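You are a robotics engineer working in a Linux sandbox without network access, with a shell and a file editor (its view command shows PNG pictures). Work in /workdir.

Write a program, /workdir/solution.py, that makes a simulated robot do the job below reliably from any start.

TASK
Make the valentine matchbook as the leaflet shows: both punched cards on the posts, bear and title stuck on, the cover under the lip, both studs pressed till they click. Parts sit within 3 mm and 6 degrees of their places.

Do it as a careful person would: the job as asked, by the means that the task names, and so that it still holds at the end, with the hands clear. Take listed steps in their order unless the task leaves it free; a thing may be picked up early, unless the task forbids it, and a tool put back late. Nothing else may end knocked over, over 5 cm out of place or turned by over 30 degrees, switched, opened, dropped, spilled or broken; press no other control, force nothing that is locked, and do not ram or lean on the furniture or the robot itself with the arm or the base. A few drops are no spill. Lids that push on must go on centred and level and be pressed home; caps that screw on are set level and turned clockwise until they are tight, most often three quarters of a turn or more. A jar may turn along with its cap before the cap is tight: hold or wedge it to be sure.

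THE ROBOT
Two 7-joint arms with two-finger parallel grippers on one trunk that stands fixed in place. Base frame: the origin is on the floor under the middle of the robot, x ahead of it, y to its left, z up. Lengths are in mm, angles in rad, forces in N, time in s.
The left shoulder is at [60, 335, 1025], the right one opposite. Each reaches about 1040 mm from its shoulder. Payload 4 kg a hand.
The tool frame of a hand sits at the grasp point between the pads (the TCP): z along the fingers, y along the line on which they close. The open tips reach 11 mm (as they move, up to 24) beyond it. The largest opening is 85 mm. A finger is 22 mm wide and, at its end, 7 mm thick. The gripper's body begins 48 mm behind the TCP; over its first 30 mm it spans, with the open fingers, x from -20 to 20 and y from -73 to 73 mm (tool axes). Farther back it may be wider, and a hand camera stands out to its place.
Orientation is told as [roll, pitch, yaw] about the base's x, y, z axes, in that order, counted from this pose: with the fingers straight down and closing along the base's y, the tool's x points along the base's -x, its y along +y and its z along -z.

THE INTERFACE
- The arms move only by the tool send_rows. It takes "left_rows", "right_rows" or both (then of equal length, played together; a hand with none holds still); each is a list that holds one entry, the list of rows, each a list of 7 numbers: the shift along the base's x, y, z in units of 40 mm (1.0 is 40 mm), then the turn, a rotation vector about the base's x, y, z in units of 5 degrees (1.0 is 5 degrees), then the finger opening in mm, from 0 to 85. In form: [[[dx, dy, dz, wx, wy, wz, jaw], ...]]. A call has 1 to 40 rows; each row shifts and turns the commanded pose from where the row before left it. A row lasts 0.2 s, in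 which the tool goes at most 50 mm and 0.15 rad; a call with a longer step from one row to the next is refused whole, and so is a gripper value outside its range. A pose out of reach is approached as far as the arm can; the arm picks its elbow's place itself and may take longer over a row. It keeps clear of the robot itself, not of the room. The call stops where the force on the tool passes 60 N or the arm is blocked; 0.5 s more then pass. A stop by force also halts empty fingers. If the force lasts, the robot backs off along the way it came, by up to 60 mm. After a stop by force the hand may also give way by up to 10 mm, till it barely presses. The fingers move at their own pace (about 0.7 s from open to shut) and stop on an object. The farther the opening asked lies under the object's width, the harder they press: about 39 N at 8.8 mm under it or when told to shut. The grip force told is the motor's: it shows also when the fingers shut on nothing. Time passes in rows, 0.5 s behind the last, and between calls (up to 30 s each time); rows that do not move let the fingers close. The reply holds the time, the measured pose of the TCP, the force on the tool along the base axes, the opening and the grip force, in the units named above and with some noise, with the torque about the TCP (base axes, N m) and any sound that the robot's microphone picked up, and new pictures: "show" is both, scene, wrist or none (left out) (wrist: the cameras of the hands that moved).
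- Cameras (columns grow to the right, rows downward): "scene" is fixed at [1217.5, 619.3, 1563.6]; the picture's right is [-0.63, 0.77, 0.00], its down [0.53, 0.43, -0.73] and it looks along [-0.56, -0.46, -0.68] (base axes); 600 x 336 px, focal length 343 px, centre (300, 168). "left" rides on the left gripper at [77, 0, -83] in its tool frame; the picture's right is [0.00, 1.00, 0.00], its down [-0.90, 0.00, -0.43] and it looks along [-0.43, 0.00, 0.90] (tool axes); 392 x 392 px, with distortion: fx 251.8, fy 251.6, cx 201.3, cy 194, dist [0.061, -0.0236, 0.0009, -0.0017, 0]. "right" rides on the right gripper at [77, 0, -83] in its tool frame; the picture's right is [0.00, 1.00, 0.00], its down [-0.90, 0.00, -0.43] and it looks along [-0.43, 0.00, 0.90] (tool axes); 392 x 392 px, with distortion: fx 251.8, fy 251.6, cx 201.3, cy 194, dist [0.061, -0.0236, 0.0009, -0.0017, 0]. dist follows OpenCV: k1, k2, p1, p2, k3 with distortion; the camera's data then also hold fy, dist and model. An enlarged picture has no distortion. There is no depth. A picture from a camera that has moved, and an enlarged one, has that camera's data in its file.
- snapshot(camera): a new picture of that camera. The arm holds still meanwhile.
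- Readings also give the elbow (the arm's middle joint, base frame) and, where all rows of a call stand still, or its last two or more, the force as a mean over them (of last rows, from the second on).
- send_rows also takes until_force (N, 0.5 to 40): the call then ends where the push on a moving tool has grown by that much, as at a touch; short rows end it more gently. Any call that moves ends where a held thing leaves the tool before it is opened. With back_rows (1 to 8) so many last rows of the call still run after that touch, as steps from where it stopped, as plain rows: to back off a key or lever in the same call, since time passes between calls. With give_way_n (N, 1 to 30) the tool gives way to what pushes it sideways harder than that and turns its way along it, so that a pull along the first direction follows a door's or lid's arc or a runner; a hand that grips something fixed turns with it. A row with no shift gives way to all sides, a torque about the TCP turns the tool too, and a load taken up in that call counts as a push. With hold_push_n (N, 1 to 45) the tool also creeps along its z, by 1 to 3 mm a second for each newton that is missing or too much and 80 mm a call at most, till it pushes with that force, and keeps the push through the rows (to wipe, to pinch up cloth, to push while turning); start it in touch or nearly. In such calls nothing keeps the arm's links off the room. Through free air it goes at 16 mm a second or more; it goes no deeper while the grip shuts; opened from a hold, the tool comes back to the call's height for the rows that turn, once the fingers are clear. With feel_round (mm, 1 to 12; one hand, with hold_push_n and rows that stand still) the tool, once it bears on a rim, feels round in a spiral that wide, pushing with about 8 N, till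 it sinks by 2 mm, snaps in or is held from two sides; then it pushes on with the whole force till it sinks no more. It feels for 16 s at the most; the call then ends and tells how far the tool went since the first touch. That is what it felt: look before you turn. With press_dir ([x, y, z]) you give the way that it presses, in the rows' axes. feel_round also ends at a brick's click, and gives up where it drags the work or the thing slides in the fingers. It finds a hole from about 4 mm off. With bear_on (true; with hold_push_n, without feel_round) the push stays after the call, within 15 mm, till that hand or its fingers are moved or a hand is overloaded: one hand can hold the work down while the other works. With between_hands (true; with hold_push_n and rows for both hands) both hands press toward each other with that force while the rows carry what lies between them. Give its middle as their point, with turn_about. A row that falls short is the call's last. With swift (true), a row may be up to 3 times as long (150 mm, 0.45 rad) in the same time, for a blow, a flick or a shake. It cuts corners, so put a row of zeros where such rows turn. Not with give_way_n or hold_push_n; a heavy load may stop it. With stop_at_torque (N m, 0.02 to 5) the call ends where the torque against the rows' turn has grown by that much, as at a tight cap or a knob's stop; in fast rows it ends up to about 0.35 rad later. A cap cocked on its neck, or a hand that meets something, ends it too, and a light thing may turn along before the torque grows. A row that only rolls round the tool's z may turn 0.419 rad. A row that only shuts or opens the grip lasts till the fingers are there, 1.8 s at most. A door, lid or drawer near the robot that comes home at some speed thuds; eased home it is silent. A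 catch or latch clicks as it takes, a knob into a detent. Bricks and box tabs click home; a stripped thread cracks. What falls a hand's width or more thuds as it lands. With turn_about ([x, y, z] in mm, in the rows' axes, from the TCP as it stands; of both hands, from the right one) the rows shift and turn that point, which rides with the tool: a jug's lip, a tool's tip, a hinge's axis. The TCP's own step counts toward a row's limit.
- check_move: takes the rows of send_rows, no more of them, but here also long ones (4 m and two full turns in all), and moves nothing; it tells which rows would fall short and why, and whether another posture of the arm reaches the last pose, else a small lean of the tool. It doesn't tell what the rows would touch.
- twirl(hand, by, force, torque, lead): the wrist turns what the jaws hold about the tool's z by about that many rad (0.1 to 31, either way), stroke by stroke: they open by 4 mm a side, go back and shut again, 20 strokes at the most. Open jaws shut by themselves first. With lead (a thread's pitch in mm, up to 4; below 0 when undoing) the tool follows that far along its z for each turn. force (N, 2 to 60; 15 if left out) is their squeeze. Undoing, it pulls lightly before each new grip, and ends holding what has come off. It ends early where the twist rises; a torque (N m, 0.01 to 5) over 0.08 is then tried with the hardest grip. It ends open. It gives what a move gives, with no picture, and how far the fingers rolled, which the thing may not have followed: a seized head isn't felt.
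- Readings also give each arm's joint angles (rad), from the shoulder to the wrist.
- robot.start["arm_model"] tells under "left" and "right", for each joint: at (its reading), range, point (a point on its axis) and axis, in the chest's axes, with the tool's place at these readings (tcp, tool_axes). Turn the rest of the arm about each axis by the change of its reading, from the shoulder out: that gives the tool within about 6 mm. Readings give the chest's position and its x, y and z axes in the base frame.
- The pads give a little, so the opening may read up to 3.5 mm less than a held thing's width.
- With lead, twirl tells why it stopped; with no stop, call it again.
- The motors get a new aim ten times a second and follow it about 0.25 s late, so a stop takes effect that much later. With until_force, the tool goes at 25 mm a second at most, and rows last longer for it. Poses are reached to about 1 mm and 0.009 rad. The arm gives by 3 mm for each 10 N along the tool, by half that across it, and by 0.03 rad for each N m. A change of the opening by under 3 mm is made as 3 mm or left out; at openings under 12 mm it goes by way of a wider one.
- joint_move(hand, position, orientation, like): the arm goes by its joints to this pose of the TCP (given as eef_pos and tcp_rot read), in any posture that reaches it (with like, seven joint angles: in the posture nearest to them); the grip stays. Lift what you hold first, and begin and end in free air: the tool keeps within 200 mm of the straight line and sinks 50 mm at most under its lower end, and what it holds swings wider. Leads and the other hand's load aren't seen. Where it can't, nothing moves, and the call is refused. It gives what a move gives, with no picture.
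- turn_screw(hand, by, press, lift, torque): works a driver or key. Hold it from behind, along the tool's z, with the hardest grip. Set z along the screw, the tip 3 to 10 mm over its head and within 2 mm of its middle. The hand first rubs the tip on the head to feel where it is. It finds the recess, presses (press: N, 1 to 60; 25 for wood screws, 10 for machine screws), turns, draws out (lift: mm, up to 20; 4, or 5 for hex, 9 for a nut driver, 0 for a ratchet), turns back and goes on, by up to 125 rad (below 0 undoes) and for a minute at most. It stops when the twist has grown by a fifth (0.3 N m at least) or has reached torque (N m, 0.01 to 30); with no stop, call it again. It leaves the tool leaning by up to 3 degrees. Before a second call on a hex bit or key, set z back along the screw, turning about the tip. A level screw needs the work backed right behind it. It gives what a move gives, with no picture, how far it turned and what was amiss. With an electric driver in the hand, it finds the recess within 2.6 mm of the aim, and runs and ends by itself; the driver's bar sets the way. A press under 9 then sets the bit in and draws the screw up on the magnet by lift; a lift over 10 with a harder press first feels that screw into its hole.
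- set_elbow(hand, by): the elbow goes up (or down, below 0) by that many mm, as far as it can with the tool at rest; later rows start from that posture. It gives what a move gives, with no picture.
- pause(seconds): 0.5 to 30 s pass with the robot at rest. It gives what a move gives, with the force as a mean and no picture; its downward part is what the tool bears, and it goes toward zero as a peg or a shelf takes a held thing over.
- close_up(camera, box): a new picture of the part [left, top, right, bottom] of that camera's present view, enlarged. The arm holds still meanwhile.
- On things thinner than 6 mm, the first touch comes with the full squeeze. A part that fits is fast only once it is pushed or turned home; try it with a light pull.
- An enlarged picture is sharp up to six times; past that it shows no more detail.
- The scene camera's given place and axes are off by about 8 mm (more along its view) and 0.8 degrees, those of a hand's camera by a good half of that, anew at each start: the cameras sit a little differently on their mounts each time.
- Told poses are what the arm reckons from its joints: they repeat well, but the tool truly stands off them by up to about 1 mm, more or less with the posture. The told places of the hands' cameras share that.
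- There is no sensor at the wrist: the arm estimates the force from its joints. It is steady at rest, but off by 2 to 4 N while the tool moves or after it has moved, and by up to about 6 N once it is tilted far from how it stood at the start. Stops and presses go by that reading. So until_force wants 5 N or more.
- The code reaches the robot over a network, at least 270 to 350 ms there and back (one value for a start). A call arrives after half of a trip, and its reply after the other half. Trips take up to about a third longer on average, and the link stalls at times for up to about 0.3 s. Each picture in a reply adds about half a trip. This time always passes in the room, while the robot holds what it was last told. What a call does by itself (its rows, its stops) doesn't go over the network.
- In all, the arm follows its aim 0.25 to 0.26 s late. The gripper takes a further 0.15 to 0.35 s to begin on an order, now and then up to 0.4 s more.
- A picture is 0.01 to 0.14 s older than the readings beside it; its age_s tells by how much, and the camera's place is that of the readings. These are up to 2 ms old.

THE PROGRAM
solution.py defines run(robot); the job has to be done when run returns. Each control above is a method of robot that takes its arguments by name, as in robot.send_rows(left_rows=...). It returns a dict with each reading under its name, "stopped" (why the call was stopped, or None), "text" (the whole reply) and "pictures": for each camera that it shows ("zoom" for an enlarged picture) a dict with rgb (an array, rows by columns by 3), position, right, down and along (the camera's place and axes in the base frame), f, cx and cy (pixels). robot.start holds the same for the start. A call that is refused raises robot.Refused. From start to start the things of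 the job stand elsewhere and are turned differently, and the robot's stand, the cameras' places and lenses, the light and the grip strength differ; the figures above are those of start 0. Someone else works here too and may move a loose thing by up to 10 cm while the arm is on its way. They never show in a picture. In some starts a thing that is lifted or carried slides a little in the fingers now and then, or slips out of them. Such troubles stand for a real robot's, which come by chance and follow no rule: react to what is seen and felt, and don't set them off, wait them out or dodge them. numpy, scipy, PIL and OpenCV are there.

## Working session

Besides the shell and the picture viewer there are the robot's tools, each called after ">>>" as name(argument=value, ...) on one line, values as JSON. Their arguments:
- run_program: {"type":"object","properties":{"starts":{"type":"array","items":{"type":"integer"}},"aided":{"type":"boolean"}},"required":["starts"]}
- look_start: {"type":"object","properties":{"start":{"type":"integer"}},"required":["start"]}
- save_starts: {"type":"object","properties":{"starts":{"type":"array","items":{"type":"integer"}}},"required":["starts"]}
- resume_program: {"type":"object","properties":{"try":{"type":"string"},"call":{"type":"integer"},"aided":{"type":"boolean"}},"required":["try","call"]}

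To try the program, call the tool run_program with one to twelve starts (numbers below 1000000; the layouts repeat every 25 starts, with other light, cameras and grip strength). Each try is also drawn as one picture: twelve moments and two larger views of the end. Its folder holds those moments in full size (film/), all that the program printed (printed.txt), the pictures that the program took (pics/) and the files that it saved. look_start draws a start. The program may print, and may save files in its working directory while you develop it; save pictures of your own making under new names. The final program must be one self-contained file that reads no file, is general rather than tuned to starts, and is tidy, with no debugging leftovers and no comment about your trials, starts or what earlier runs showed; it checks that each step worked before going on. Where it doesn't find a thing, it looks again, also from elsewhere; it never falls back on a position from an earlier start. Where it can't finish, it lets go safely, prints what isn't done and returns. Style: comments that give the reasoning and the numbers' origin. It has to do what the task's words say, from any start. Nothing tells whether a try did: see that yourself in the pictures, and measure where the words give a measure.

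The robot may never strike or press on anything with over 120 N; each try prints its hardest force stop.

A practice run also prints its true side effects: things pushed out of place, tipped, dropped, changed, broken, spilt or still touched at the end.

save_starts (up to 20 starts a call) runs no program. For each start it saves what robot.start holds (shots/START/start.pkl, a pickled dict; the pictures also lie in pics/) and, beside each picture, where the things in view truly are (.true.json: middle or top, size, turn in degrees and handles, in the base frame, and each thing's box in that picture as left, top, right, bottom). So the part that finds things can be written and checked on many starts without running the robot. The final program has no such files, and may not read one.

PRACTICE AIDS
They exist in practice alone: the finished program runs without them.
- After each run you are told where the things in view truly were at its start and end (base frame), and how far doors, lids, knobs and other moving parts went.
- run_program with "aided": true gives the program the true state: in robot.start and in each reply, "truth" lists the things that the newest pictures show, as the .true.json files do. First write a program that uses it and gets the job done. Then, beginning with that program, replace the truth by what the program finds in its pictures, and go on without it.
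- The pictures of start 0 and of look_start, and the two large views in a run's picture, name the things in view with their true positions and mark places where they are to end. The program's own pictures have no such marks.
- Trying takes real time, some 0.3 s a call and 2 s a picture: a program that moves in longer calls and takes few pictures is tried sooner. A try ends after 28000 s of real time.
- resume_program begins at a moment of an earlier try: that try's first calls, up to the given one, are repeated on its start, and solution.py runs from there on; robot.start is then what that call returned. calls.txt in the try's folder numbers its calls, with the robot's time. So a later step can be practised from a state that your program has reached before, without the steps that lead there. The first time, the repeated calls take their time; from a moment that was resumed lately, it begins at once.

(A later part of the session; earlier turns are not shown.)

```bash
cd /workdir; cat src/f_studs.py; cat dev/dbg.py dev/e1.py dev/e3.py dev/drop.py dev/build.sh dev/lg.sh dev/sm.sh
```

```text
# ---------------------------------------------------------------- studs

# A stud's frame lies in the middle of its head, z pointing away from the pin. Rims: radius and height.
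HEAD = np.array([radius * heading(a) + z * UP for radius, z in ((7, -5), (7, 2), (5.4, 5)) for a in range(0, 360, 15)])
PIN = 11.0                                  # from the head's middle to the pin's point
ROUND = np.array([heading(a)[:2] for a in range(0, 360, 15)]).T
HOLDER = Outline(box(-7, 7, -7, 7), 8.5, holes=[(0, 0, 1.75)], spacing=1)
PINCHED = Outline([np.clip(7 * heading(a)[:2], (-7, -6.2), (7, 6.2)) for a in range(0, 360, 10)], 7.0)
OVERHEAD = 36                               # at this lean the camera looks straight down on a stud in the fingers


def red_blobs(redness, pixel):
    """Patches of a stud's size, as (row, column) pairs. The higher levels part it from the lip or the title."""
    for level in (0.15, 0.23, 0.31):
        count, labels, stats, _ = cv2.connectedComponentsWithStats((redness > level).astype(np.uint8))
        for k in range(1, count):
            if stats[k, 4] * pixel ** 2 > 60 and stats[k, 2:4].max() * pixel < 24:
                yield np.argwhere(labels == k)


def silhouette(picture, point, reach):
    """How far the head within reach of a point extends in 24 directions, in pixels."""
    pixel = picture.pixel_size(point)
    blobs = [blob[:, ::-1] + 0.5 for blob in red_blobs(picture.redness(), pixel)]
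    distances = [np.linalg.norm(blob.mean(0) - picture.pixels(point)) * pixel for blob in blobs]
    if min(distances, default=reach) >= reach:
        raise Failure("no stud is to be seen where one should be")
    nearest = next(blob for blob, distance in zip(blobs, distances) if distance < min(distances) + 4)
    return (nearest @ ROUND).max(0) + 0.3


def fit_stud(views, guess, freedom):
    """Fit the head to (picture, silhouette) pairs. Gives its frame and the mean misfit in mm."""
    def moved(c):
        return Frame(guess.origin + c[:3], turn(c[3:]) @ guess.axes)

    def errors(c):
        return np.concatenate([((p.pixels(moved(c)(HEAD)) @ ROUND).max(0) - extent) * p.pixel_size(guess.origin)
                               for p, extent in views])

    change = np.zeros(6)
    for weigh in (lambda r: r / 3, tamed):
        change = least_squares(lambda c: np.r_[weigh(errors(c) / 0.3), c / freedom], change, method="lm").x
    return moved(change), np.abs(errors(change)).mean()


def near(a, b):
    """Whether two sightings are of one stud; two studs cannot be nearer than their width."""
    return np.linalg.norm((a - b)[:2]) < 13


def brassiness(picture, stud):
    """0.2 or more where the stud's pin shows, about 0 on the table."""
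    green, blue = (picture.sample(picture.rgb[..., k], stud(np.outer(np.linspace(6, 10, 9), -UP))) for k in (1, 2))
    return np.median(np.nan_to_num((green - blue) / (green + blue + 20)))


def pin_at(held, axes, point):
    """The pose near these axes in which the held stud stands upright with its point there."""
    return posed(held(0, 0, -PIN), turn(np.degrees(np.cross(axes @ held.axes[:, 2], UP))) @ axes, point)


class Studs(Folds):
    """The studs lie about, standing or toppled. They are first stood in the holders, out of the hands' way."""

    def __init__(self, robot):
        super().__init__(robot)
        self.parked = {}                    # holder's place -> frame of the stud in it
        self.strays = []                    # points at which other studs were seen

    def obstacles(self, but):
        """What stands on the board, as boxes; a stud at `but` is left out."""
        boxes = grown(self.things()[2:], 2, 0.5)
        for point in self.strays + [stud.origin for stud in self.parked.values()]:
            x, y, z = self.board.local(point)
            if not near(point, but):
                boxes.append((x - 8, x + 8, y - 8, y + 8, z + 9, 0))
        return boxes

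    def survey(self):
        """Look over the board and the table round it for red things of a stud's size."""
        found = []
        for y in (-190, 70):
            picture = self.overview(y)
            plane = self.board.moved((-15, y, -2))
            redness = flatten(picture, picture.redness(), plane, 150, 230, 1.0)
            found += [(np.percentile(redness[tuple(blob.T)], 75), plane(*blob.mean(0) - (150, 230), 0))
                      for blob in red_blobs(redness, 1.0)]
        points = [point for strength, point in sorted(found, key=lambda entry: -entry[0]) if strength > 0.24]
        self.parked = {spot: stud for spot, stud in self.parked.items() if any(near(stud.origin, p) for p in points)}
        self.strays = []
        for point in points:
            x, y, _ = self.book.local(point)
            on_lip = self.closed and abs(x) < 45 and 20 < y < 65
            if not on_lip and not any(near(point, p) for p in self.strays + [s.origin for s in self.parked.values()]):
                self.strays.append(point)
        log("strays", *[self.board.local(p) for p in self.strays])

    def overview(self, y):
        self.make_way(self.right)
        self.travel(self.right, self.viewpoint(self.right, self.board(0, y, 0), -20, 360, 10, 180, aside=25), jaw=85)
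        return self.right.snapshot()

    def inspect(self, point):
        """How a stud lies, from a view from above and one from the side."""
        arm, views = self.right, []
        self.make_way(arm)
        toward = bearing(arm.shoulder - point)
        for yaw in (toward, toward + 90):
            self.travel(arm, self.viewpoint(arm, point, yaw, 160, 30, toward, aside=25), jaw=85)
            picture = arm.zoom(point, 30)
            views.append((picture, silhouette(picture, point, 20)))
        rated = []
        for tilt, rest in [((0, 0, 0), PIN), ((180, 0, 0), 5)] + [(90 * heading(a), 7) for a in range(0, 360, 60)]:
            stud, error = fit_stud(views, Frame(point, turn(tilt)), vec(20, 20, 20, 0.01, 0.01, 30))
            # The outline hardly tells up from down. The pin does, and is hidden only under a standing stud.
            pin = 0.08 if rest == PIN else np.clip(max(brassiness(p, stud) for p, _ in views), 0, 0.2)
            rated.append((error - pin, error, rest, stud))
        log("rated", np.array([r[0] for r in rated]))
        _, error, rest, stud = min(rated, key=lambda entry: entry[0])
        if error > 0.6:
            raise Failure("the red thing is not a stud")
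        # Two views give the height to 2 mm only; the surface that it rests on gives it better.
        ground = self.board.local(stud.origin)[2] - rest
        off = min((level - ground for level in (TABLE, MAT, 0)), key=abs)
        stud = fit_stud(views[:1], raised(stud, off if abs(off) < 4 else 0), vec(5, 5, 0.01, 0.01, 0.01, 5))[0]
        log("stud", self.board.local(stud.origin), stud.axes[:, 2], "error", error, "ground", ground)
        return stud

    @staticmethod
    def stud_grip(stud, axes):
        """A standing stud is held down to its head's underside, any other with the tips 1.5 mm off the ground."""
        upness = stud.axes[2, 2]
        return pinch(stud.origin, axes, 14, 4.5 if upness > 0.7 else 3.5 if upness < -0.7 else 5.5)

    def stud_moves(self, stud, holder):
        """Free moves (arm, axes at the stud, pose and stud's frame at the end): into a holder, else to lie on the mat.

        The hand turns a stud by a quarter turn at most, as it goes from leaning 60 degrees one way to 30 the other.
        """
        def fits(pose):
            return all(self.free(arm, raised(pose, up), opening, boxes, 0.5) for up, opening in ((0, 14), (0, 24), (25, 24)))

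        boxes, upness, head = self.obstacles(stud.origin), stud.axes[2, 2], bearing(stud.axes[:, 2])
        around = [self.board.yaw - 90 + a for a in sorted(range(-180, 180, 15), key=abs)]
        if upness > 0.7:
            grips = [(yaw, lean, 0) for lean in (OVERHEAD, 15, 50) for yaw in around]
        elif upness < -0.7:
            grips = [] if holder else [(yaw, lean, dip) for lean, dip in ((60, 90), (20, 0)) for yaw in around]
        elif holder:
            grips = [(head, 60, 90)]
        else:
            grips = [(head + flip, lean, 0) for lean in (0, 20, -20, 40, -35, 60) for flip in (0, 180)]
        ends = [holder(0, 0, 8)] if holder else [self.board(-72, y, MAT + 7) for y in (-70, -10, 50)]
        for arm, (yaw, lean, dip) in itertools.product((self.right, self.left), grips):
            grip = self.stud_grip(stud, orient(yaw, lean, yaw))
            held = stud.seen_from(grip)
            for end, end_yaw in itertools.product(ends, around) if fits(grip) else ():
                pose = posed(held.origin, orient(end_yaw, lean - dip, end_yaw), end)
                lowest = self.board.local(pose(hand_balls(24)[:, :3]))[:, 2].min()
                pose = raised(pose, max(0, MAT + 1.5 - lowest))
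                if fits(pose):
                    yield arm, grip.axes, pose, Frame(end, pose.axes @ held.axes)

    def plan_stud(self, stud, holder):
        """A move into the holder, else one after which there is such a move, else any into the open."""
        by_the_mat = (move for move in self.stud_moves(stud, None) if any(self.stud_moves(move[3], holder)))
        for move in itertools.chain(self.stud_moves(stud, holder), by_the_mat, self.stud_moves(stud, None)):
            log("plan", move[0].side, move[0].lean_and_yaw(move[1]), move[0].lean_and_yaw(move[2].axes), self.board.local(move[3].origin))
            return move
        raise Failure("no hand can take the stud as it lies")

    @staticmethod
    def see_stud(picture, guess, spread, reach=8.0):
        """Correct a stud's place sideways, and a lying one's bearing. A poor outline leaves the guess as it is."""
        freedom = vec(spread, spread, 0.01, 0.01, 0.01, 5 if abs(guess.axes[2, 2]) < 0.7 else 0.01)
        stud, error = fit_stud([(picture, silhouette(picture, guess.origin, reach))], guess, freedom)
        log("see stud", stud.origin - guess.origin, rotvec(stud.axes @ guess.axes.T), error)
        return stud if error < 0.7 else guess

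    def pick_stud(self, arm, stud, axes):
        """Gives the stud's frame in the tool's."""
        self.travel(arm, raised(self.stud_grip(stud, axes), 22), jaw=24, height=30)
        stud = self.see_stud(arm.zoom(stud.origin, 22), stud, 5)
        arm.lower(self.stud_grip(stud, axes), 8, 3, 0)
        held = stud.seen_from(arm.tool)
        held.origin[1] = 0                  # the fingers bring it to the middle
        arm.seize(14, 0)
        arm.shift(20 * UP, speed=6)
        return held

    def peer(self, arm, held, axes, hole):
        """Hold the stud short of a hole so that one picture shows both. Gives it and the stud's frame in the tool's."""
        pose = pin_at(held, axes, hole - 24 * heading(bearing(axes[:, 0])) + 5 * UP)
        self.travel(arm, raised(pose, 8), height=30)
        arm.lower(pose, 4, 0)
        stud = held.carried_by(arm.tool)
        picture = arm.zoom([hole, stud.origin], 13)
        if axes[2, 0] > 0:                  # only from above does its rim show between the fingers
            rim = Frame(stud(0, 0, 2), turn(arm.tool.yaw * UP))
            # In the fingers' shadow it is darker than all around it, as well as redder.
            red, green = picture.red(), picture.rgb[..., 1]
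            seen, agree = fit(picture, np.minimum(red - 1.6 * green, 0) - 0.7 * green, rim, PINCHED, 3,
                              vec(2, 0.4, 0.01, 0.01, 0.01, 0.01))
            log("held stud", seen.seen_from(rim).origin, agree.mean()); keep("peer", picture, rim=rim)
            held = Frame(stud.origin + seen.origin - rim.origin, stud.axes).seen_from(arm.tool)
        truth(arm.robot, "press stud", cam=arm.side)
        return picture, held

    def park(self, arm, held, axes, holder):
        def depth():
            return -holder.local(held.carried_by(arm.tool)(0, 0, -PIN))[2]

        picture, held = self.peer(arm, held, axes, holder.origin)
        holder, agree = fit(picture, picture.red(), holder, HOLDER, 3.5, vec(4, 4, 1.5, 0.01, 0.01, 3))
        log("holder", holder.seen_from(self.board), agree.mean())
        arm.lower(pin_at(held, axes, holder.origin), 4, 2.5, 1.5)
        arm.press(4, step=2.5, depth=10)
        log("in holder", depth(), arm.reading("ft_force"))
        if depth() < 2:
            arm.feel_round()
            log("felt round", depth(), arm.reading("ft_force"))
        arm.ease()
        arm.release(24)
        arm.shift(22 * UP, speed=6)
        stud = Frame(holder(0, 0, HOLDER_FLOOR - HOLDER_TOP + PIN))
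        truth(arm.robot, "press stud", cam=arm.side)
        return self.see_stud(arm.zoom(stud.origin, 22), stud, 3, reach=4)

    def stand_up(self, point):
        """Bring the stud near this point into a free holder."""
        others = [self.board.local(other)[:2] for other in self.strays if not near(other, point)]
        spot = max((spot for spot in HOLDERS if spot not in self.parked),
                   key=lambda spot: min([60] + [np.linalg.norm(other - spot) for other in others]))
        holder = self.board.moved((*spot, HOLDER_TOP))
        for _ in range(4):
            stud = self.inspect(point)
            self.strays = [other for other in self.strays if not near(other, stud.origin)]
            arm, axes, pose, end = self.plan_stud(stud, holder)
            self.make_way(arm)
            held = self.pick_stud(arm, stud, axes)
            if end.axes[2, 2] > 0.7:
                self.parked[spot] = self.park(arm, held, pose.axes, holder)
            else:
                self.travel(arm, raised(pose, 15), height=30)
                arm.lower(pose, 5, 0)
                arm.release(20)
                arm.send([], rest=5)        # let it come to rest between the fingers
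                arm.shift(22 * UP, speed=6)
            if spot in self.parked:
                return
            point = end.origin
        raise Failure("the stud does not stay as it is put")

    def gather_studs(self, count):
        """See to it that so many studs stand in the holders."""
        for _ in range(6):
            self.survey()
            if len(self.parked) >= count:
                return
            for point in list(self.strays):
                if len(self.parked) < count:
                    with self.guarded():
                        self.stand_up(point)
        raise Failure("the studs cannot be found or stood up")

    def fasten(self, x):
        """Press a stud from a holder into the post at x."""
        def point():
            return socket.local(held.carried_by(arm.tool)(0, 0, -PIN))

        arm, axes = self.right, self.book.axes @ orient(-90, OVERHEAD, -90)
        held = self.pick_stud(arm, self.parked.pop(min(self.parked)), axes)
        for _ in range(4):
            picture, held = self.peer(arm, held, axes, self.book(x, 43, LIP_TOP))
            socket = self.see_socket(picture, x)
            snaps = self.shared["snaps"]
            arm.lower(pin_at(held, axes, socket.origin), 5, 3.5, 2.5)
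            log("over socket", point())
            arm.press(5, depth=16)
            log("entered", point(), arm.reading("ft_force"))
            if point()[2] < -0.5:
                arm.press(22)
                log("pressed", point(), arm.reading("ft_force"))
            arm.ease()
            if self.shared["snaps"] > snaps:
                arm.release(24)
                arm.shift(22 * UP, speed=6)
                return
            arm.shift(10 * UP, speed=3)
        raise Failure("the stud does not click into its post")


def _fmt(v):
    if isinstance(v, Frame): return f"<{np.round(v.origin,2).tolist()} y{v.yaw:.2f} t{np.degrees(np.arccos(min(1,abs(v.axes[2,2])))):.1f}>"
    if isinstance(v, np.ndarray): return str(np.round(v,2).tolist())
    if isinstance(v, (float,np.floating)): return f"{v:.2f}"
    return str(v)
_T=[None,None]
def log(*a):
    t=_T[0]['reply']['time_s'] if _T[0] else ''
    with open('log.txt','a') as f: f.write(f"{t} "+' '.join(_fmt(v) for v in a)+'\n')
def truth(robot,*names,r=None,cam='scene'):
    r=r or robot.snapshot(camera=cam); out=[]
    for t in r.get('truth',[]):
        if any(n in t['name'] for n in names):
            nm=t['name'].replace('matchbook ','').replace('padded ','').replace('punched ','')
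            out.append(f"{nm}:{t['now']}" if 'now' in t else f"{nm}:{[int(v) for v in t['centre']]} y{t['yaw']} t{t['tilt']}")
    log('   TRUE',' | '.join(sorted(out)))
import json as _json
def _enc(v):
    if isinstance(v,Frame): return {'F':[v.origin.tolist(),v.axes.tolist()]}
    if isinstance(v,np.ndarray): return {'A':v.tolist()}
    return v
def _dec(v):
    if isinstance(v,dict) and 'F' in v: return Frame(v['F'][0],np.array(v['F'][1]))
    if isinstance(v,dict) and 'A' in v: return np.array(v['A'])
    return v
def _pack(v):
    if isinstance(v,Frame): return ('#F',v.origin,v.axes)
    if isinstance(v,Arm): return ('#A',v.side)
    if isinstance(v,Picture): return ('#P',{k:_pack(x) for k,x in vars(v).items() if k!='rgb'})
    if isinstance(v,dict): return {k:_pack(x) for k,x in v.items()}
    if isinstance(v,(list,tuple)): return type(v)(_pack(x) for x in v)
    return v
def _unpack(v,j):
    if isinstance(v,tuple) and v and isinstance(v[0],str) and v[0][:1]=='#':
        if v[0]=='#F': return Frame(v[1],v[2])
        if v[0]=='#A': return getattr(j,v[1])
        p=Picture.__new__(Picture); p.__dict__.update(_unpack(v[1],j)); p.rgb=p.data['rgb'].astype(np.float32); return p
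    if isinstance(v,dict): return {k:_unpack(x,j) for k,x in v.items()}
    if isinstance(v,(list,tuple)): return type(v)(_unpack(x,j) for x in v)
    return v
def checkpoint(j,name):
    import pickle,zlib
    t=j.shared['reply']['time_s']
    st={'name':name,'time':t,'job':_pack({k:v for k,v in vars(j).items() if k not in('shared','left','right','parts')}),
        'parts':[_pack({k:getattr(p,k) for k in('frame','face','lost')}) for p in j.parts],
        **{a.side:_pack({k:v for k,v in vars(a).items() if k not in('robot','shared','lens','home')}) for a in(j.left,j.right)},
        'start':{k:_T[1][k] for k in('arm_model','chest position')},'lens':{a.side:{k:v for k,v in a.lens.items() if k!='rgb'} for a in(j.left,j.right)}}
    open(f's{t:06.1f}_{name}.st','wb').write(zlib.compress(pickle.dumps(st)))
    if name!='trouble': log('CHECKPOINT',name)
def state():
    import pickle,zlib,base64
    return pickle.loads(zlib.decompress(base64.b64decode(STATE)))
def restore(robot,cls,st):
    if not robot.start.get('pictures'): robot.start['pictures']={}
    for s in('left','right'): robot.start['pictures'][s]=dict(st['lens'][s],rgb=np.zeros((392,392,3),np.uint8))
    robot.start.update(st.get('start',{})); j=cls(robot); _T[0]=j.shared
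    j.__dict__.update(_unpack(st['job'],j))
    for a in(j.left,j.right): a.__dict__.update(_unpack(st[a.side],j))
    for p,d in zip(j.parts,st['parts']): p.__dict__.update(_unpack(d,j))
    return j
def hinges(robot,tag=''):
    r=robot.snapshot(camera='scene'); T={t['name']:t for t in r.get('truth',[])}
    for c in('left','right'):
        if not all('matchbook wrap '+n in T for n in('spine','front cover','foot fold','lip')):
            T.update({t['name']:t for t in robot.snapshot(camera=c).get('truth',[])})
    g=lambda n:T.get('matchbook wrap '+n,{}).get('now'); w=T.get('matchbook wrap',{})
    log(f"   HINGE {tag} spine {g('spine')} cover {g('front cover')} foot {g('foot fold')} lip {g('lip')} | {w.get('centre')} y{w.get('yaw')} t{w.get('tilt')}")
def log_reply(arm,reply):
    extra=[l for l in reply['text'].split('\n') if l and not l.startswith(('time_s','left_','right_','chest','left joints allow','right joints allow'))]
    q=np.degrees(arm.reading('joint angles')); lim=np.array([175,126,175,145,175,117,175])
    if (np.abs(q)>lim-8).any() or q[3]<12: extra.append('NEAR LIMIT')
    if extra: log('   REPLY',arm.side,' / '.join(extra)[:330],'q',np.degrees(arm.reading('joint angles')).round(),'tool',arm.tool.origin)

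def run(robot):
    import traceback
    _T[1]=robot.start
    try: job(robot)
    except Exception: log('CRASH',' | '.join(l.strip() for l in traceback.format_exc().split('\n') if l.strip() and not set(l.strip())<=set('~^'))[-600:]); print('CRASH')
_K=[0]
def keep(tag,picture,**kw):
    import pickle; _K[0]+=1; t=_T[0]['reply']['time_s']
    pickle.dump((picture.data,picture.arm.mount,picture.arm.bias,picture.arm.skew,{k:_enc(v) for k,v in kw.items()}),open(f'k{t:06.1f}_{tag}.pkl','wb'))
VERBOSE=False
def job(robot):
    if 'STATE' in globals():
        st=state(); j=restore(robot,Matchbook,st); steps=j.steps(); names=[s[0] for s in steps]
        if st['name']=='trouble': steps=steps[names.index(j.now):]; j.look_at_book()
        else: steps=steps[names.index(st['name'])+1:]
    else:
        j=Matchbook(robot); _T[0]=j.shared; steps=j.steps()
    for name,*step in steps:
        j.now=name; j.persist(*step,tries=1 if name=='stud1' else 4); checkpoint(j,name)
        if name=='bear': truth(robot,'punched','bear',cam='right')
    truth(robot,'title','press stud','wrap',cam='right')
    j.rest(j.left); j.rest(j.right); log('DONE')
import random
DROPS={}; NOW=[None]
_go=Arm.go
def _g(arm,*poses,speed=35.0,jaw=None):
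    name=NOW[0]
    if arm.source is not None and DROPS.get(name) and speed==35:
        f=DROPS[name].pop(0); arm.aim=arm.tool; rows=[r for p in poses for r in arm.rows_to(p,20)]
        d=np.cumsum([np.hypot(r[0],r[1]) for r in rows]); n=int(np.searchsorted(d,d[-1]*f))+1
        arm.jaw=min(85,arm.jaw+25); rows=rows[:n]; rows[-1][6]=arm.jaw
        try: arm.send(rows,rest=3)
        except Slip: pass
        arm.source=None; arm.aim=arm.tool
        raise Slip(f'forced drop {name} {f:.2f}')
    _go(arm,*poses,speed=speed,jaw=jaw)
Arm.go=_g
def job(robot):
    j=Matchbook(robot); _T[0]=j.shared
    rnd=random.Random(int(abs(robot.start['right_eef_pos'][0])*100))
    for name,*step in j.steps():
        if name=='stud1': break
        j.now=NOW[0]=name
        DROPS.update({name:{'blue':[rnd.uniform(.4,1)],'pink':[rnd.uniform(.5,.8),rnd.uniform(.5,1)],'bear':[rnd.uniform(.05,.6),rnd.uniform(.3,.8),rnd.uniform(.5,1)]}.get(name)})
        j.persist(*step,tries=len(DROPS[name] or [])+2)
        checkpoint(j,name)
    truth(robot,'punched','bear',cam='right')
    j.rest(j.left); j.rest(j.right); log('DONE')
import random
DROPS={}; NOW=[None]
_go=Arm.go
def _g(arm,*poses,speed=35.0,jaw=None):
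    name=NOW[0]
    if arm.source is not None and DROPS.get(name) and speed==35:
        f=DROPS[name].pop(0); arm.aim=arm.tool; rows=[r for p in poses for r in arm.rows_to(p,20)]
        d=np.cumsum([np.hypot(r[0],r[1]) for r in rows]); n=int(np.searchsorted(d,d[-1]*f))+1
        arm.jaw=min(85,arm.jaw+25); rows=rows[:n]; rows[-1][6]=arm.jaw
        try: arm.send(rows,rest=3)
        except Slip: pass
        arm.source=None; arm.aim=arm.tool
        raise Slip(f'forced drop {name} {f:.2f}')
    _go(arm,*poses,speed=speed,jaw=jaw)
Arm.go=_g
#!/bin/bash
# build.sh [experiment] [run checkpoint-or-time]: the latter two embed a saved state and print the call to resume from
cd /workdir; cat src/*.py dev/dbg.py ${1:-dev/e1.py} > solution.py
if [ -n "$2" ]; then python3 - "$2" "$3" <<'P'
import sys,glob,base64
d=glob.glob(f'/workdir/runs/{sys.argv[1]}')[0]
f=sorted(glob.glob(f'{d}/s*{sys.argv[2]}*.st'))[-1]; t=float(f.split('/s')[-1].split('_')[0])
open('/workdir/solution.py','a').write(f'\nSTATE={base64.b64encode(open(f,"rb").read())!r}\n')
print(f,''.join(l for l in open(d+'/calls.txt') if f" {t} " in l)[:400])
P
fi
python3 -m py_compile solution.py; true
#!/bin/bash
# lg.sh run start [from-checkpoint] [exclude-regex]
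sed -n "/${3:-CHECKPOINT setup}/,\$p" /workdir/runs/$1_start$2/log.txt | grep -v -E "^[0-9.]+ rest |rated|NEAR|unwound${4:+|$4}" | python3 -c "
import sys
for l in sys.stdin:
    l=l.rstrip()
    print(l[:12]+' CRASH '+l[-260:] if 'CRASH' in l else l[:190])"
#!/bin/bash
# sm.sh run [extra-regex]: troubles and outcome of each start
for d in /workdir/runs/$1_start*; do echo "== $(basename $d)"; grep -A1 -E 'TROUBLE' $d/log.txt | grep -v '^--' | cut -c1-260; grep -E "CRASH" $d/log.txt | python3 -c "
import sys
for l in sys.stdin: print('CRASH',l.strip()[-230:])"; [ -n "$2" ] && grep -E "$2" $d/log.txt | cut -c1-200; grep -E 'DONE' $d/log.txt; done; true
```

```bash
cd /workdir; cat dev/ed.py dev/off.py; dev/lg.sh 046 14 "CHECKPOINT pink" | head -80
```

```text
def sub(f,a,b,n=1):
    f=f if '/' in f else __import__('glob').glob(f'/workdir/src/{f}_*.py')[0]
    s=open(f).read(); assert s.count(a)>=1,(f,a); open(f,'w').write(s.replace(a,b) if n==0 else s.replace(a,b,n))
def between(f,a,b,new):
    "replace from the start of a up to (not including) b"
    f=f if '/' in f else __import__('glob').glob(f'/workdir/src/{f}_*.py')[0]
    s=open(f).read(); i=s.index(a); k=s.index(b,i+1) if b else len(s); open(f,'w').write(s[:i]+new+s[k:])
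import glob,json,re,os,types
for _f in sorted(glob.glob('/workdir/src/*.py')): exec(compile(open(_f).read(),_f,'exec'))
exec(open('/workdir/dev/dbg.py').read())
def log(*a): print(*[_fmt(v) for v in a])
def load(f,mount=np.zeros(6),bias=np.zeros(3),skew=np.zeros(3)):
    f=f.replace('.png','').replace('.json','')
    j=json.load(open(f+'.json')); p={k:(np.array(v,float) if isinstance(v,list) else v) for k,v in j.items()}
    p['rgb']=cv2.imread(f+'.png')[:,:,::-1].copy()
    return Picture(p,types.SimpleNamespace(mount=np.array(mount,float),bias=np.array(bias,float),skew=np.array(skew,float)))
def ortho(p,frame,hx,hy,step):
    g=plane_grid(frame,hx,hy,step)
    return np.nan_to_num(np.stack([p.sample(p.rgb[...,k],g) for k in range(3)],-1)).astype(np.uint8)
def save(f,im): cv2.imwrite(f,np.ascontiguousarray(np.asarray(im)[:,:,::-1]))
def mounts(d):
    return [np.array(eval(re.search(r'mount (\[.*?\])',l).group(1))) for l in open(d+'/log.txt') if ' mount ' in l]
def draw(p,pts,col=(0,255,0),im=None,k=2):
    im=cv2.resize(p.rgb.astype(np.uint8),None,fx=k,fy=k,interpolation=cv2.INTER_CUBIC) if im is None else im
    for u in p.pixels(np.atleast_2d(pts)): cv2.circle(im,(int((u[0]*k-.5)*16),int((u[1]*k-.5)*16)),16,col,-1,cv2.LINE_AA,4)
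    return im
def kept(f):
    import pickle; d,m,b,sk,kw=pickle.load(open(f,'rb'))
    return Picture(d,types.SimpleNamespace(mount=m,bias=b,skew=sk)),{k:_dec(v) for k,v in kw.items()}
def fake(board,cls=None):
    r={'pictures':{'left':{},'right':{}}}
    for s in('left','right'): r.update({s+'_eef_pos':np.zeros(3),s+'_tcp_rot':np.zeros(3)})
    j=(cls or Studs)(types.SimpleNamespace(start=r)); j.board=j.book=Frame(board); return j
631.4 CHECKPOINT pink
633.9 book coarse <[2.06, -0.34, 0.0] y-0.30 t0.0> 0.92
633.9 book <[2.25, -0.59, -0.05] y-0.30 t0.0> 198
633.9    TRUE wrap foot fold:0.4 | wrap front cover:-0.1 | wrap lip:-0.7 | wrap spine:0.1 | wrap:[692, -131, 768] y180.0 t0
633.9 misplaced bear <[-63.13, 175.76, -1.4] y0.30 t0.0>
638.4 locate bear <[-59.9, 169.11, 4.27] y0.58 t0.0> 0.93
645.9 gripped right [0.0, -8.0, 0.0] 24.30 18.20 [0.5, -0.1, 0.22] [-0.8, 2.0, 1.2]
650.8 TROUBLE forced drop bear 0.58
650.8    TRUE bear sticker:[692, -40, 768] y180.0 t15 | blue card:[692, -128, 770] y-180.0 t0 | pink card:[692, -129, 771] y179.0 t0
656.0 book coarse <[2.25, -0.59, 0.0] y-0.30 t0.0> 0.89
656.0 book <[2.35, -0.6, -0.04] y-0.32 t0.0> 192
656.0    TRUE wrap foot fold:0.3 | wrap front cover:-0.1 | wrap lip:-0.8 | wrap spine:0.1 | wrap:[692, -131, 768] y180.0 t0
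659.0 book coarse <[0.35, -0.59, 0.0] y-0.32 t0.0> 0.91
659.0 book <[2.07, -0.43, 0.05] y-0.32 t0.0> 192
659.0    TRUE wrap foot fold:0.3 | wrap front cover:-0.1 | wrap lip:-0.8 | wrap spine:0.1 | wrap:[692, -131, 768] y180.0 t0
673.7 spotted bear [-140.0, 114.0] 0.82 [2.0, 90.0] 0.89 [-140.0, -178.0] 0.82 [-140.0, -324.0] 0.82
678.2 print <[0.0, 1.5, -0.0] y-0.00 t0.0> 0.85
678.2 found bear <[2.0, 91.45, -0.6] y-0.00 t14.7> [-14.68, -0.0, 0.0] 0.86 0.85
678.2    TRUE bear sticker:[692, -40, 768] y180.0 t15
678.2 misplaced bear <[-0.58, 99.38, -5.4] y0.32 t14.7>
684.5 print <[0.0, 0.0, 0.0] y0.75 t0.0> 0.93
684.5 locate bear <[2.0, 91.45, -0.6] y0.73 t14.7> 0.93
693.8 gripped right [0.0, -8.0, 0.0] 25.10 17.60 [0.19, 0.22, -0.38] [1.1, 0.7, 0.3]
697.9 TROUBLE forced drop bear 0.61
697.9    TRUE bear sticker:[692, -97, 773] y180.0 t0 | blue card:[692, -129, 770] y-180.0 t0 | pink card:[692, -129, 771] y179.0 t0
703.0 book coarse <[2.07, -0.43, 0.0] y-0.32 t0.0> 0.91
703.0 book <[2.53, -0.67, -0.02] y-0.31 t0.0> 198
703.0    TRUE wrap foot fold:-0.4 | wrap front cover:-0.0 | wrap lip:-1.1 | wrap spine:0.2 | wrap:[692, -131, 769] y180.0 t0
706.0 book coarse <[0.53, -0.66, 0.0] y-0.31 t0.0> 0.92
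706.0 book <[2.31, -0.83, -0.03] y-0.31 t0.0> 198
706.0    TRUE wrap foot fold:-0.4 | wrap front cover:-0.0 | wrap lip:-1.1 | wrap spine:0.2 | wrap:[692, -131, 769] y180.0 t0
722.2 spotted bear [-140.0, 114.0] 0.82 [2.0, 32.0] 0.87 [-140.0, -180.0] 0.82 [-140.0, -208.0] 0.82
726.5 print <[0.0, 0.0, 0.0] y0.00 t0.0> 0.88
726.5 found bear <[2.0, 33.0, 4.8] y-0.00 t0.0> [0.0, 0.0, 0.0] 0.88 0.88
726.5    TRUE bear sticker:[692, -97, 773] y180.0 t0
726.5 misplaced bear <[-0.49, 41.33, 0.0] y0.31 t0.0>
732.9 print <[0.0, 1.0, 0.0] y0.75 t0.0> 0.91
732.9 locate bear <[2.0, 34.0, 4.8] y0.75 t0.0> 0.91
742.0 gripped right [0.0, -8.0, 0.0] 24.30 18.20 [0.51, -0.18, 0.98] [-0.1, 2.1, 3.5]
745.9 TROUBLE forced drop bear 0.75
745.9    TRUE bear sticker:[693, -138, 773] y-178.0 t0 | blue card:[689, -128, 770] y-180.0 t0 | pink card:[688, -129, 771] y179.0 t0
751.4 book coarse <[-1.69, -0.81, 0.0] y-0.31 t0.0> 0.93
751.4 book <[-0.72, -0.76, 0.25] y-0.19 t0.0> 198
751.4    TRUE wrap foot fold:0.4 | wrap front cover:-0.0 | wrap lip:-0.8 | wrap spine:0.2 | wrap:[689, -131, 768] y180.0 t0
754.4 book coarse <[-2.72, -0.75, 0.0] y-0.19 t0.0> 0.92
754.4 book <[-0.8, -0.71, 0.09] y-0.21 t0.0> 198
754.4    TRUE wrap foot fold:0.4 | wrap front cover:-0.0 | wrap lip:-0.8 | wrap spine:0.2 | wrap:[689, -131, 768] y180.0 t0
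769.8 spotted bear [-140.0, 114.0] 0.82 [-140.0, 12.0] 0.82 [-140.0, -178.0] 0.82 [-140.0, -322.0] 0.82
774.5 print <[-0.0, 8.0, 0.0] y11.25 t0.0> 0.08
774.5 found bear <[-140.28, 131.89, -16.6] y-56.75 t0.0> [0.0, 0.0, -0.0] 0.81 0.08
774.5    TRUE bear sticker:[693, -138, 773] y-178.0 t0
779.2 print <[-8.0, -8.0, 0.0] y-9.75 t0.0> 0.03
779.2 found bear <[-168.95, 29.4, -16.6] y-77.75 t0.0> [0.0, 0.0, -0.0] 0.77 0.03
779.2    TRUE bear sticker:[693, -138, 773] y-178.0 t0
784.8 print <[8.0, -8.0, 0.0] y-7.50 t0.0> -0.08
784.8 found bear <[-165.63, -171.85, -16.6] y-137.50 t0.0> [0.0, 0.0, 0.0] 0.77 -0.08
784.8    TRUE bear sticker:[693, -138, 773] y-178.0 t0
784.8 TROUBLE the bear is nowhere to be seen
784.8    TRUE bear sticker:[693, -138, 773] y-178.0 t0 | blue card:[689, -128, 770] y-180.0 t0 | title sticker:[630, -395, 771] y180.0 t0
794.5 book coarse <[-2.8, -0.7, 0.0] y-0.21 t0.0> 0.92
794.5 book <[-0.65, -0.42, 0.15] y-0.18 t0.0> 198
794.5    TRUE wrap foot fold:0.4 | wrap front cover:-0.0 | wrap lip:-0.8 | wrap spine:0.2 | wrap:[689, -131, 768] y180.0 t0
797.5 book coarse <[-2.65, -0.41, 0.0] y-0.18 t0.0> 0.92
797.5 book <[-0.66, -0.79, 0.1] y-0.21 t0.0> 198
797.5    TRUE wrap foot fold:0.4 | wrap front cover:-0.0 | wrap lip:-0.8 | wrap spine:0.2 | wrap:[689, -131, 768] y180.0 t0
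812.1 spotted bear [-140.0, 114.0] 0.82 [4.0, -10.0] 0.83 [4.0, -6.0] 0.83 [-78.0, -310.0] 0.82
816.0 print <[0.0, 0.5, 0.0] y0.75 t0.0> 0.87
816.0 found bear <[3.98, -7.5, 4.8] y2.75 t0.0> [0.0, 0.0, -0.0] 0.87 0.87
816.0    TRUE bear sticker:[693, -138, 773] y-178.0 t0
816.0 misplaced bear <[4.66, 0.8, 0.0] y2.96 t0.0>
822.7 print <[-1.0, 0.5, 0.0] y0.00 t0.0> 0.90
822.7 locate bear <[2.96, -7.05, 4.8] y2.75 t0.0> 0.90
831.5 gripped right [0.0, -8.0, 0.0] 24.30 18.50 [0.33, -0.25, 1.08] [0.3, 2.4, 3.4]
834.6 book <[-3.94, 0.51, -0.01] y-0.08 t0.0> 49
841.2 print <[-0.5, 2.0, 0.0] y5.25 t0.0> 0.86
847.3 lowered [0.07, -0.41, 1.24] [-0.4, 4.2, 0.9]
861.3 pinned [0.56, 16.71, -0.48] [-1.5, 0.1, 6.8] [0.2, 3.0, 0.2]
870.7 pressed [0.78, 17.06, -0.64] [-3.3, 1.6, 10.2]
884.3 book coarse <[-5.94, 0.51, 0.0] y-0.08 t0.0> 0.92
884.3 book <[-6.68, 0.39, 0.01] y-0.25 t0.0> 138
```

```bash
cd /workdir; cat dev/t_hunt.py; ls runs/046_start14 | tr '\n' ' '; for s in 7 13 14 15 16; do echo == $s; grep -E "spotted|found|TROUBLE" runs/046_start$s/log.txt | cut -c1-150; done
```

```text
exec(open('/workdir/dev/off.py').read())
import time,sys
_log=log; log=lambda *a:None
for d in ['044_start3','044_start7','044_start10']:
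    d='/workdir/runs/'+d; L=open(d+'/log.txt').read().split('\n')
    st=json.loads(open(d+'/state.jsonl').readline()); board=_dec(st['job']['board'])
    calls={l.split()[1]:int(l.split()[0]) for l in open(d+'/calls.txt') if l[0].isdigit()}
    j=fake(board.origin,Matchbook); j.board=j.book=board
    for p in j.parts: p.frame=board.moved(p.bed)
    P={p.name:p for p in j.parts}
    for i,l in enumerate(L):
        m=re.match(r'([\d.]+) locate (.*?) <(\[.*?\]) y(\S+)',l)
        if m and P[m.group(2)].face is None:
            side='left' if 'gripped left' in ' '.join(L[i:i+3]) else 'right'
            a={k:_dec(v) for k,v in st[side].items()}
            k=sum(1 for c in open(d+'/calls.txt') if 'close_up' in c and float(c.split()[1])<=float(m.group(1))); f=sorted(glob.glob(d+'/pics/*_zoom.png'),key=lambda f:int(f.split('/')[-1].split('_')[0]))[k]
            P[m.group(2)].face=(load(f,a['mount'],a['bias'],a['skew']),board.moved(eval(m.group(3)),float(m.group(4))*UP))
    seen=set(); tr={}
    for l in L:
        for n,c,y,t in re.findall(r'(blue card|pink card|bear) ?(?:sticker)?:(\[.*?\]) y(\S+) t(\d+)',l): tr[n]=(np.array(eval(c))-board.origin,t)
        m=re.match(r'([\d.]+) spotted (.*?) (-?\d+) ',l)
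        if m:
            p=P[m.group(2)]; key=(p.name,m.group(3),tuple(tr[p.name][0].round()))
            if key in seen: continue
            seen.add(key)
            pic,_=kept(d+f'/k{float(m.group(1)):06.1f}_tile.pkl'); t0=time.time()
            fr,sc=p.hunt(pic,board.moved((-15,int(m.group(3)),-2)),(120,90),range(-180,180,10),2)
            e=np.linalg.norm((fr.origin-board.origin-tr[p.name][0])[:2])
            inside=abs(tr[p.name][0][1]-int(m.group(3)))<90
            print(p.name[:4],f"{'HIT' if e<12 else 'MISS' if inside else 'none'} y{fr.yaw:.0f} {sc:.2f} t{tr[p.name][1]}",end=' | ' if len(seen)%6 else '\n')
    print(time.time()-t0)
calls.txt film film.png k0132.3_peer.pkl k0180.8_peer.pkl k0230.5_tile.pkl k0233.7_tile.pkl k0237.1_tile.pkl k0240.6_tile.pkl k0245.0_found.pkl k0304.1_tile.pkl k0307.2_tile.pkl k0310.7_tile.pkl k0314.2_tile.pkl k0317.8_found.pkl k0381.7_tile.pkl k0385.0_tile.pkl k0389.2_tile.pkl k0392.6_tile.pkl k0396.2_found.pkl k0423.1_tile.pkl k0426.3_tile.pkl k0429.8_tile.pkl k0433.2_tile.pkl k0437.4_found.pkl k0506.5_tile.pkl k0510.4_tile.pkl k0513.8_tile.pkl k0517.3_tile.pkl k0521.1_found.pkl k0582.9_tile.pkl k0586.9_tile.pkl k0590.4_tile.pkl k0593.8_tile.pkl k0597.5_found.pkl k0663.8_tile.pkl k0666.9_tile.pkl k0670.3_tile.pkl k0673.7_tile.pkl k0678.2_found.pkl k0711.5_tile.pkl k0714.7_tile.pkl k0718.8_tile.pkl k0722.2_tile.pkl k0726.5_found.pkl k0759.1_tile.pkl k0762.3_tile.pkl k0765.6_tile.pkl k0769.8_tile.pkl k0774.5_found.pkl k0779.2_found.pkl k0784.8_found.pkl k0802.1_tile.pkl k0805.3_tile.pkl k0808.7_tile.pkl k0812.1_tile.pkl k0816.0_found.pkl log.txt pics printed.txt s0096.1_setup.st s0205.0_parked.st s0223.8_trouble.st s0278.0_blue.st s0297.2_trouble.st s0416.9_trouble.st s0631.4_pink.st s0653.6_trouble.st s0700.8_trouble.st s0748.6_trouble.st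 s0790.5_trouble.st s0884.3_bear.st solution.py == 7
159.0 TROUBLE no stud is to be seen where one should be
289.8 TROUBLE forced drop blue 0.67
311.2 spotted blue card [52.0, 300.0] 0.78 [12.0, 54.0] 0.94 [6.0, 10.0] 0.84 [-112.0, -208.0] 0.79
315.9 found blue card <[11.08, 55.97, 5.53] y-0.91 t10.7> [-10.68, -0.86, -0.08] 0.92 0.93
366.5 TROUBLE forced drop pink 0.73
386.4 spotted pink card [114.0, 300.0] 0.84 [8.0, -8.0] 0.84 [10.0, -56.0] 0.89 [-128.0, -200.0] 0.79
390.4 found pink card <[8.12, -57.47, 1.73] y1.48 t1.5> [1.47, -0.17, 0.0] 0.94 0.78
463.1 spotted pink card [114.0, 300.0] 0.80 [6.0, 34.0] 0.82 [0.0, -102.0] 0.93 [-118.0, -296.0] 0.81
467.0 found pink card <[0.48, -104.99, 0.88] y2.96 t0.6> [0.54, -0.15, 0.0] 0.92 0.82
541.7 spotted pink card [76.0, 300.0] 0.79 [8.0, 32.0] 0.82 [-2.0, -124.0] 0.91 [-4.0, -140.0] 0.83
546.1 found pink card <[-10.33, -127.12, 0.67] y3.73 t0.7> [0.7, -0.07, 0.0] 0.91 0.77
564.8 TROUBLE forced drop pink 0.96
584.6 spotted pink card [114.0, 300.0] 0.80 [0.0, -6.0] 0.91 [8.0, -12.0] 0.91 [-128.0, -200.0] 0.80
588.8 found pink card <[-0.04, -5.13, 4.83] y0.92 t4.2> [4.16, 0.1, -0.0] 0.94 0.82
609.8 TROUBLE the posts are not to be made out
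639.0 spotted pink card [112.0, 300.0] 0.81 [0.0, -6.0] 0.92 [8.0, -12.0] 0.90 [-128.0, -200.0] 0.78
643.1 found pink card <[-0.34, -4.59, 4.78] y0.30 t4.5> [4.47, -0.4, 0.02] 0.94 0.83
664.3 TROUBLE the posts are not to be made out
== 13
238.9 TROUBLE forced drop blue 0.66
274.8 spotted blue card [-48.0, 100.0] 0.80 [10.0, 52.0] 0.88 [8.0, -100.0] 0.81 [-104.0, -340.0] 0.82
279.3 found blue card <[8.53, 52.83, 6.24] y-0.99 t11.1> [-11.1, 0.24, 0.02] 0.90 0.79
348.8 TROUBLE forced drop pink 0.73
368.3 spotted pink card [120.0, 300.0] 0.85 [-114.0, 36.0] 0.84 [8.0, -54.0] 0.91 [-94.0, -324.0] 0.85
372.0 found pink card <[7.55, -55.03, 1.95] y0.17 t1.4> [1.45, -0.03, 0.0] 0.93 0.81
446.4 spotted pink card [120.0, 298.0] 0.86 [6.0, 34.0] 0.82 [8.0, -118.0] 0.87 [-92.0, -324.0] 0.85
450.2 found pink card <[8.2, -116.32, 0.93] y2.21 t1.0> [0.97, 0.01, -0.0] 0.92 0.73
474.9 TROUBLE forced drop pink 0.89
493.6 spotted pink card [120.0, 296.0] 0.85 [6.0, 36.0] 0.88 [-120.0, -186.0] 0.84 [-92.0, -324.0] 0.84
497.9 found pink card <[-2.45, 11.88, 5.93] y179.42 t4.2> [-4.18, 0.05, 0.0] 0.87 0.54
497.9 TROUBLE the right hand cannot look at [761. 265. 767.]
519.6 spotted pink card [108.0, 300.0] 0.84 [6.0, 36.0] 0.87 [6.0, -2.0] 0.90 [-94.0, -324.0] 0.84
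523.6 found pink card <[-4.29, 5.01, 6.04] y179.69 t3.2> [-3.14, 0.4, 0.01] 0.91 0.58
527.1 found pink card <[-2.48, 12.24, 5.94] y179.45 t4.4> [-4.35, -0.04, -0.0] 0.89 0.55
532.5 found pink card <[-98.32, -327.92, -13.74] y87.33 t8.5> [0.04, -8.54, 0.0] 0.73 0.30
532.5 TROUBLE the pink card is nowhere to be seen
== 14
221.0 TROUBLE forced drop blue 0.53
240.6 spotted blue card [-104.0, 100.0] 0.81 [18.0, 70.0] 0.93 [8.0, 10.0] 0.81 [36.0, -246.0] 0.78
245.0 found blue card <[16.64, 71.83, 2.47] y-0.57 t12.0> [-11.96, -0.52, -0.05] 0.93 0.93
294.4 TROUBLE forced drop pink 0.58
314.2 spotted pink card [98.0, 300.0] 0.82 [8.0, -40.0] 0.83 [14.0, -96.0] 0.92 [-140.0, -310.0] 0.79
317.8 found pink card <[13.61, -96.62, 0.82] y0.92 t0.5> [0.49, 0.18, -0.0] 0.93 0.74
392.6 spotted pink card [92.0, 300.0] 0.80 [8.0, 34.0] 0.82 [16.0, -118.0] 0.90 [-140.0, -312.0] 0.79
396.2 found pink card <[13.97, -117.15, 0.59] y0.45 t0.3> [0.31, 0.06, -0.0] 0.93 0.76
414.1 TROUBLE forced drop pink 0.76
433.2 spotted pink card [120.0, 298.0] 0.86 [0.0, -12.0] 0.90 [8.0, -18.0] 0.90 [-140.0, -312.0] 0.79
437.4 found pink card <[2.55, -18.17, 2.12] y-0.47 t0.2> [0.1, -0.13, 0.0] 0.93 0.87
517.3 spotted pink card [96.0, 300.0] 0.82 [8.0, 34.0] 0.83 [8.0, -100.0] 0.92 [-140.0, -312.0] 0.78
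521.1 found pink card <[3.71, -104.54, 0.72] y0.97 t0.4> [0.37, -0.03, 0.0] 0.93 0.84
593.8 spotted pink card [100.0, 300.0] 0.82 [10.0, 34.0] 0.82 [-2.0, -122.0] 0.92 [-4.0, -140.0] 0.82
597.5 found pink card <[-7.03, -124.37, 0.34] y0.38 t0.4> [0.45, -0.0, 0.0] 0.93 0.78
650.8 TROUBLE forced drop bear 0.58
673.7 spotted bear [-140.0, 114.0] 0.82 [2.0, 90.0] 0.89 [-140.0, -178.0] 0.82 [-140.0, -324.0] 0.82
678.2 found bear <[2.0, 91.45, -0.6] y-0.00 t14.7> [-14.68, -0.0, 0.0] 0.86 0.85
697.9 TROUBLE forced drop bear 0.61
722.2 spotted bear [-140.0, 114.0] 0.82 [2.0, 32.0] 0.87 [-140.0, -180.0] 0.82 [-140.0, -208.0] 0.82
726.5 found bear <[2.0, 33.0, 4.8] y-0.00 t0.0> [0.0, 0.0, 0.0] 0.88 0.88
745.9 TROUBLE forced drop bear 0.75
769.8 spotted bear [-140.0, 114.0] 0.82 [-140.0, 12.0] 0.82 [-140.0, -178.0] 0.82 [-140.0, -322.0] 0.82
774.5 found bear <[-140.28, 131.89, -16.6] y-56.75 t0.0> [0.0, 0.0, -0.0] 0.81 0.08
779.2 found bear <[-168.95, 29.4, -16.6] y-77.75 t0.0> [0.0, 0.0, -0.0] 0.77 0.03
784.8 found bear <[-165.63, -171.85, -16.6] y-137.50 t0.0> [0.0, 0.0, 0.0] 0.77 -0.08
784.8 TROUBLE the bear is nowhere to be seen
812.1 spotted bear [-140.0, 114.0] 0.82 [4.0, -10.0] 0.83 [4.0, -6.0] 0.83 [-78.0, -310.0] 0.82
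816.0 found bear <[3.98, -7.5, 4.8] y2.75 t0.0> [0.0, 0.0, -0.0] 0.87 0.87
== 15
246.4 TROUBLE forced drop blue 0.53
282.7 spotted blue card [12.0, 300.0] 0.84 [16.0, 76.0] 0.87 [-98.0, -76.0] 0.83 [-110.0, -158.0] 0.81
287.4 found blue card <[15.73, 76.79, 2.06] y-1.15 t11.8> [-11.8, -0.46, -0.05] 0.89 0.81
348.3 TROUBLE forced drop pink 0.74
368.0 spotted pink card [96.0, 294.0] 0.85 [4.0, -18.0] 0.84 [10.0, -58.0] 0.88 [-90.0, -322.0] 0.86
371.9 found pink card <[8.83, -58.12, 2.06] y0.72 t1.6> [1.63, -0.07, 0.0] 0.93 0.82
445.0 spotted pink card [98.0, 292.0] 0.86 [-112.0, 40.0] 0.83 [6.0, -100.0] 0.89 [-90.0, -326.0] 0.85
448.7 found pink card <[-0.59, -112.98, 0.79] y0.24 t1.3> [1.28, 0.3, -0.0] 0.91 0.73
475.2 TROUBLE forced drop pink 0.79
505.2 spotted pink card [98.0, 292.0] 0.86 [6.0, -20.0] 0.87 [6.0, -24.0] 0.89 [-90.0, -326.0] 0.83
509.4 found pink card <[-1.5, -21.34, 2.19] y-0.43 t0.4> [0.4, -0.13, 0.0] 0.91 0.82
580.9 spotted pink card [98.0, 292.0] 0.86 [-112.0, 40.0] 0.83 [6.0, -100.0] 0.90 [-90.0, -326.0] 0.83
584.9 found pink card <[-1.86, -102.14, 1.24] y-1.18 t1.0> [0.91, 0.35, -0.0] 0.92 0.74
656.5 spotted pink card [98.0, 292.0] 0.86 [6.0, 34.0] 0.82 [6.0, -124.0] 0.88 [-90.0, -324.0] 0.86
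660.1 found pink card <[2.69, -124.46, 1.36] y-2.21 t1.4> [1.39, 0.33, -0.0] 0.91 0.67
681.1 TROUBLE a post's mouth is not to be seen
709.2 spotted pink card [96.0, 292.0] 0.86 [-112.0, 40.0] 0.82 [4.0, -124.0] 0.90 [-90.0, -324.0] 0.86
713.0 found pink card <[2.76, -125.0, 0.93] y-2.32 t1.3> [1.25, 0.15, -0.0] 0.91 0.72
734.3 TROUBLE a post's mouth is not to be seen
== 16
231.1 TROUBLE forced drop blue 0.56
266.1 spotted blue card [14.0, 100.0] 0.77 [14.0, 76.0] 0.90 [6.0, -100.0] 0.81 [34.0, -244.0] 0.77
270.8 found blue card <[14.68, 78.33, 2.24] y-0.90 t11.4> [-11.37, 0.33, 0.03] 0.87 0.77
326.1 TROUBLE forced drop pink 0.71
344.6 spotted pink card [-90.0, 300.0] 0.86 [8.0, -14.0] 0.84 [12.0, -50.0] 0.89 [-92.0, -324.0] 0.84
348.4 found pink card <[10.05, -50.59, 1.99] y-1.29 t1.7> [1.71, -0.28, 0.0] 0.89 0.77
419.1 spotted pink card [-90.0, 300.0] 0.86 [-112.0, 18.0] 0.82 [12.0, -112.0] 0.88 [-90.0, -322.0] 0.85
422.7 found pink card <[10.96, -110.45, 0.64] y-0.52 t1.0> [0.95, 0.1, -0.0] 0.87 0.68
488.2 spotted pink card [-90.0, 300.0] 0.86 [-112.0, 20.0] 0.82 [12.0, -124.0] 0.91 [-90.0, -324.0] 0.86
491.6 found pink card <[11.1, -122.32, 0.74] y-0.67 t1.0> [1.04, 0.05, -0.0] 0.89 0.71
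508.9 TROUBLE forced drop pink 0.97
527.6 spotted pink card [-90.0, 300.0] 0.86 [6.0, -12.0] 0.89 [8.0, -34.0] 0.88 [-92.0, -324.0] 0.83
531.7 found pink card <[2.77, -8.73, 2.46] y-178.43 t0.4> [-0.39, 0.18, 0.0] 0.86 0.66
608.6 spotted pink card [-90.0, 300.0] 0.86 [6.0, -12.0] 0.85 [10.0, -98.0] 0.87 [-112.0, -210.0] 0.82
612.1 found pink card <[7.26, -73.7, 2.07] y0.81 t0.8> [0.77, 0.06, -0.0] 0.88 0.33
617.2 found pink card <[-80.14, 307.63, -17.67] y-85.65 t0.5> [0.38, 0.37, -0.0] 0.82 0.27
621.9 found pink card <[-4.45, -36.07, 2.36] y-179.04 t0.1> [0.1, 0.0, -0.0] 0.84 0.36
621.9 TROUBLE the pink card is nowhere to be seen
643.0 spotted pink card [-90.0, 300.0] 0.87 [6.0, -12.0] 0.84 [8.0, -60.0] 0.87 [-112.0, -210.0] 0.81
646.7 found pink card <[-4.31, -37.11, 2.14] y1.26 t0.2> [-0.16, 0.03, 0.0] 0.88 0.36
651.8 found pink card <[-79.14, 299.32, -17.8] y-83.59 t0.0> [0.0, 0.01, -0.0] 0.82 0.22
656.5 found pink card <[-4.16, -35.66, 2.59] y-179.05 t0.2> [0.16, 0.05, -0.0] 0.85 0.37
656.5 TROUBLE the pink card is nowhere to be seen
```

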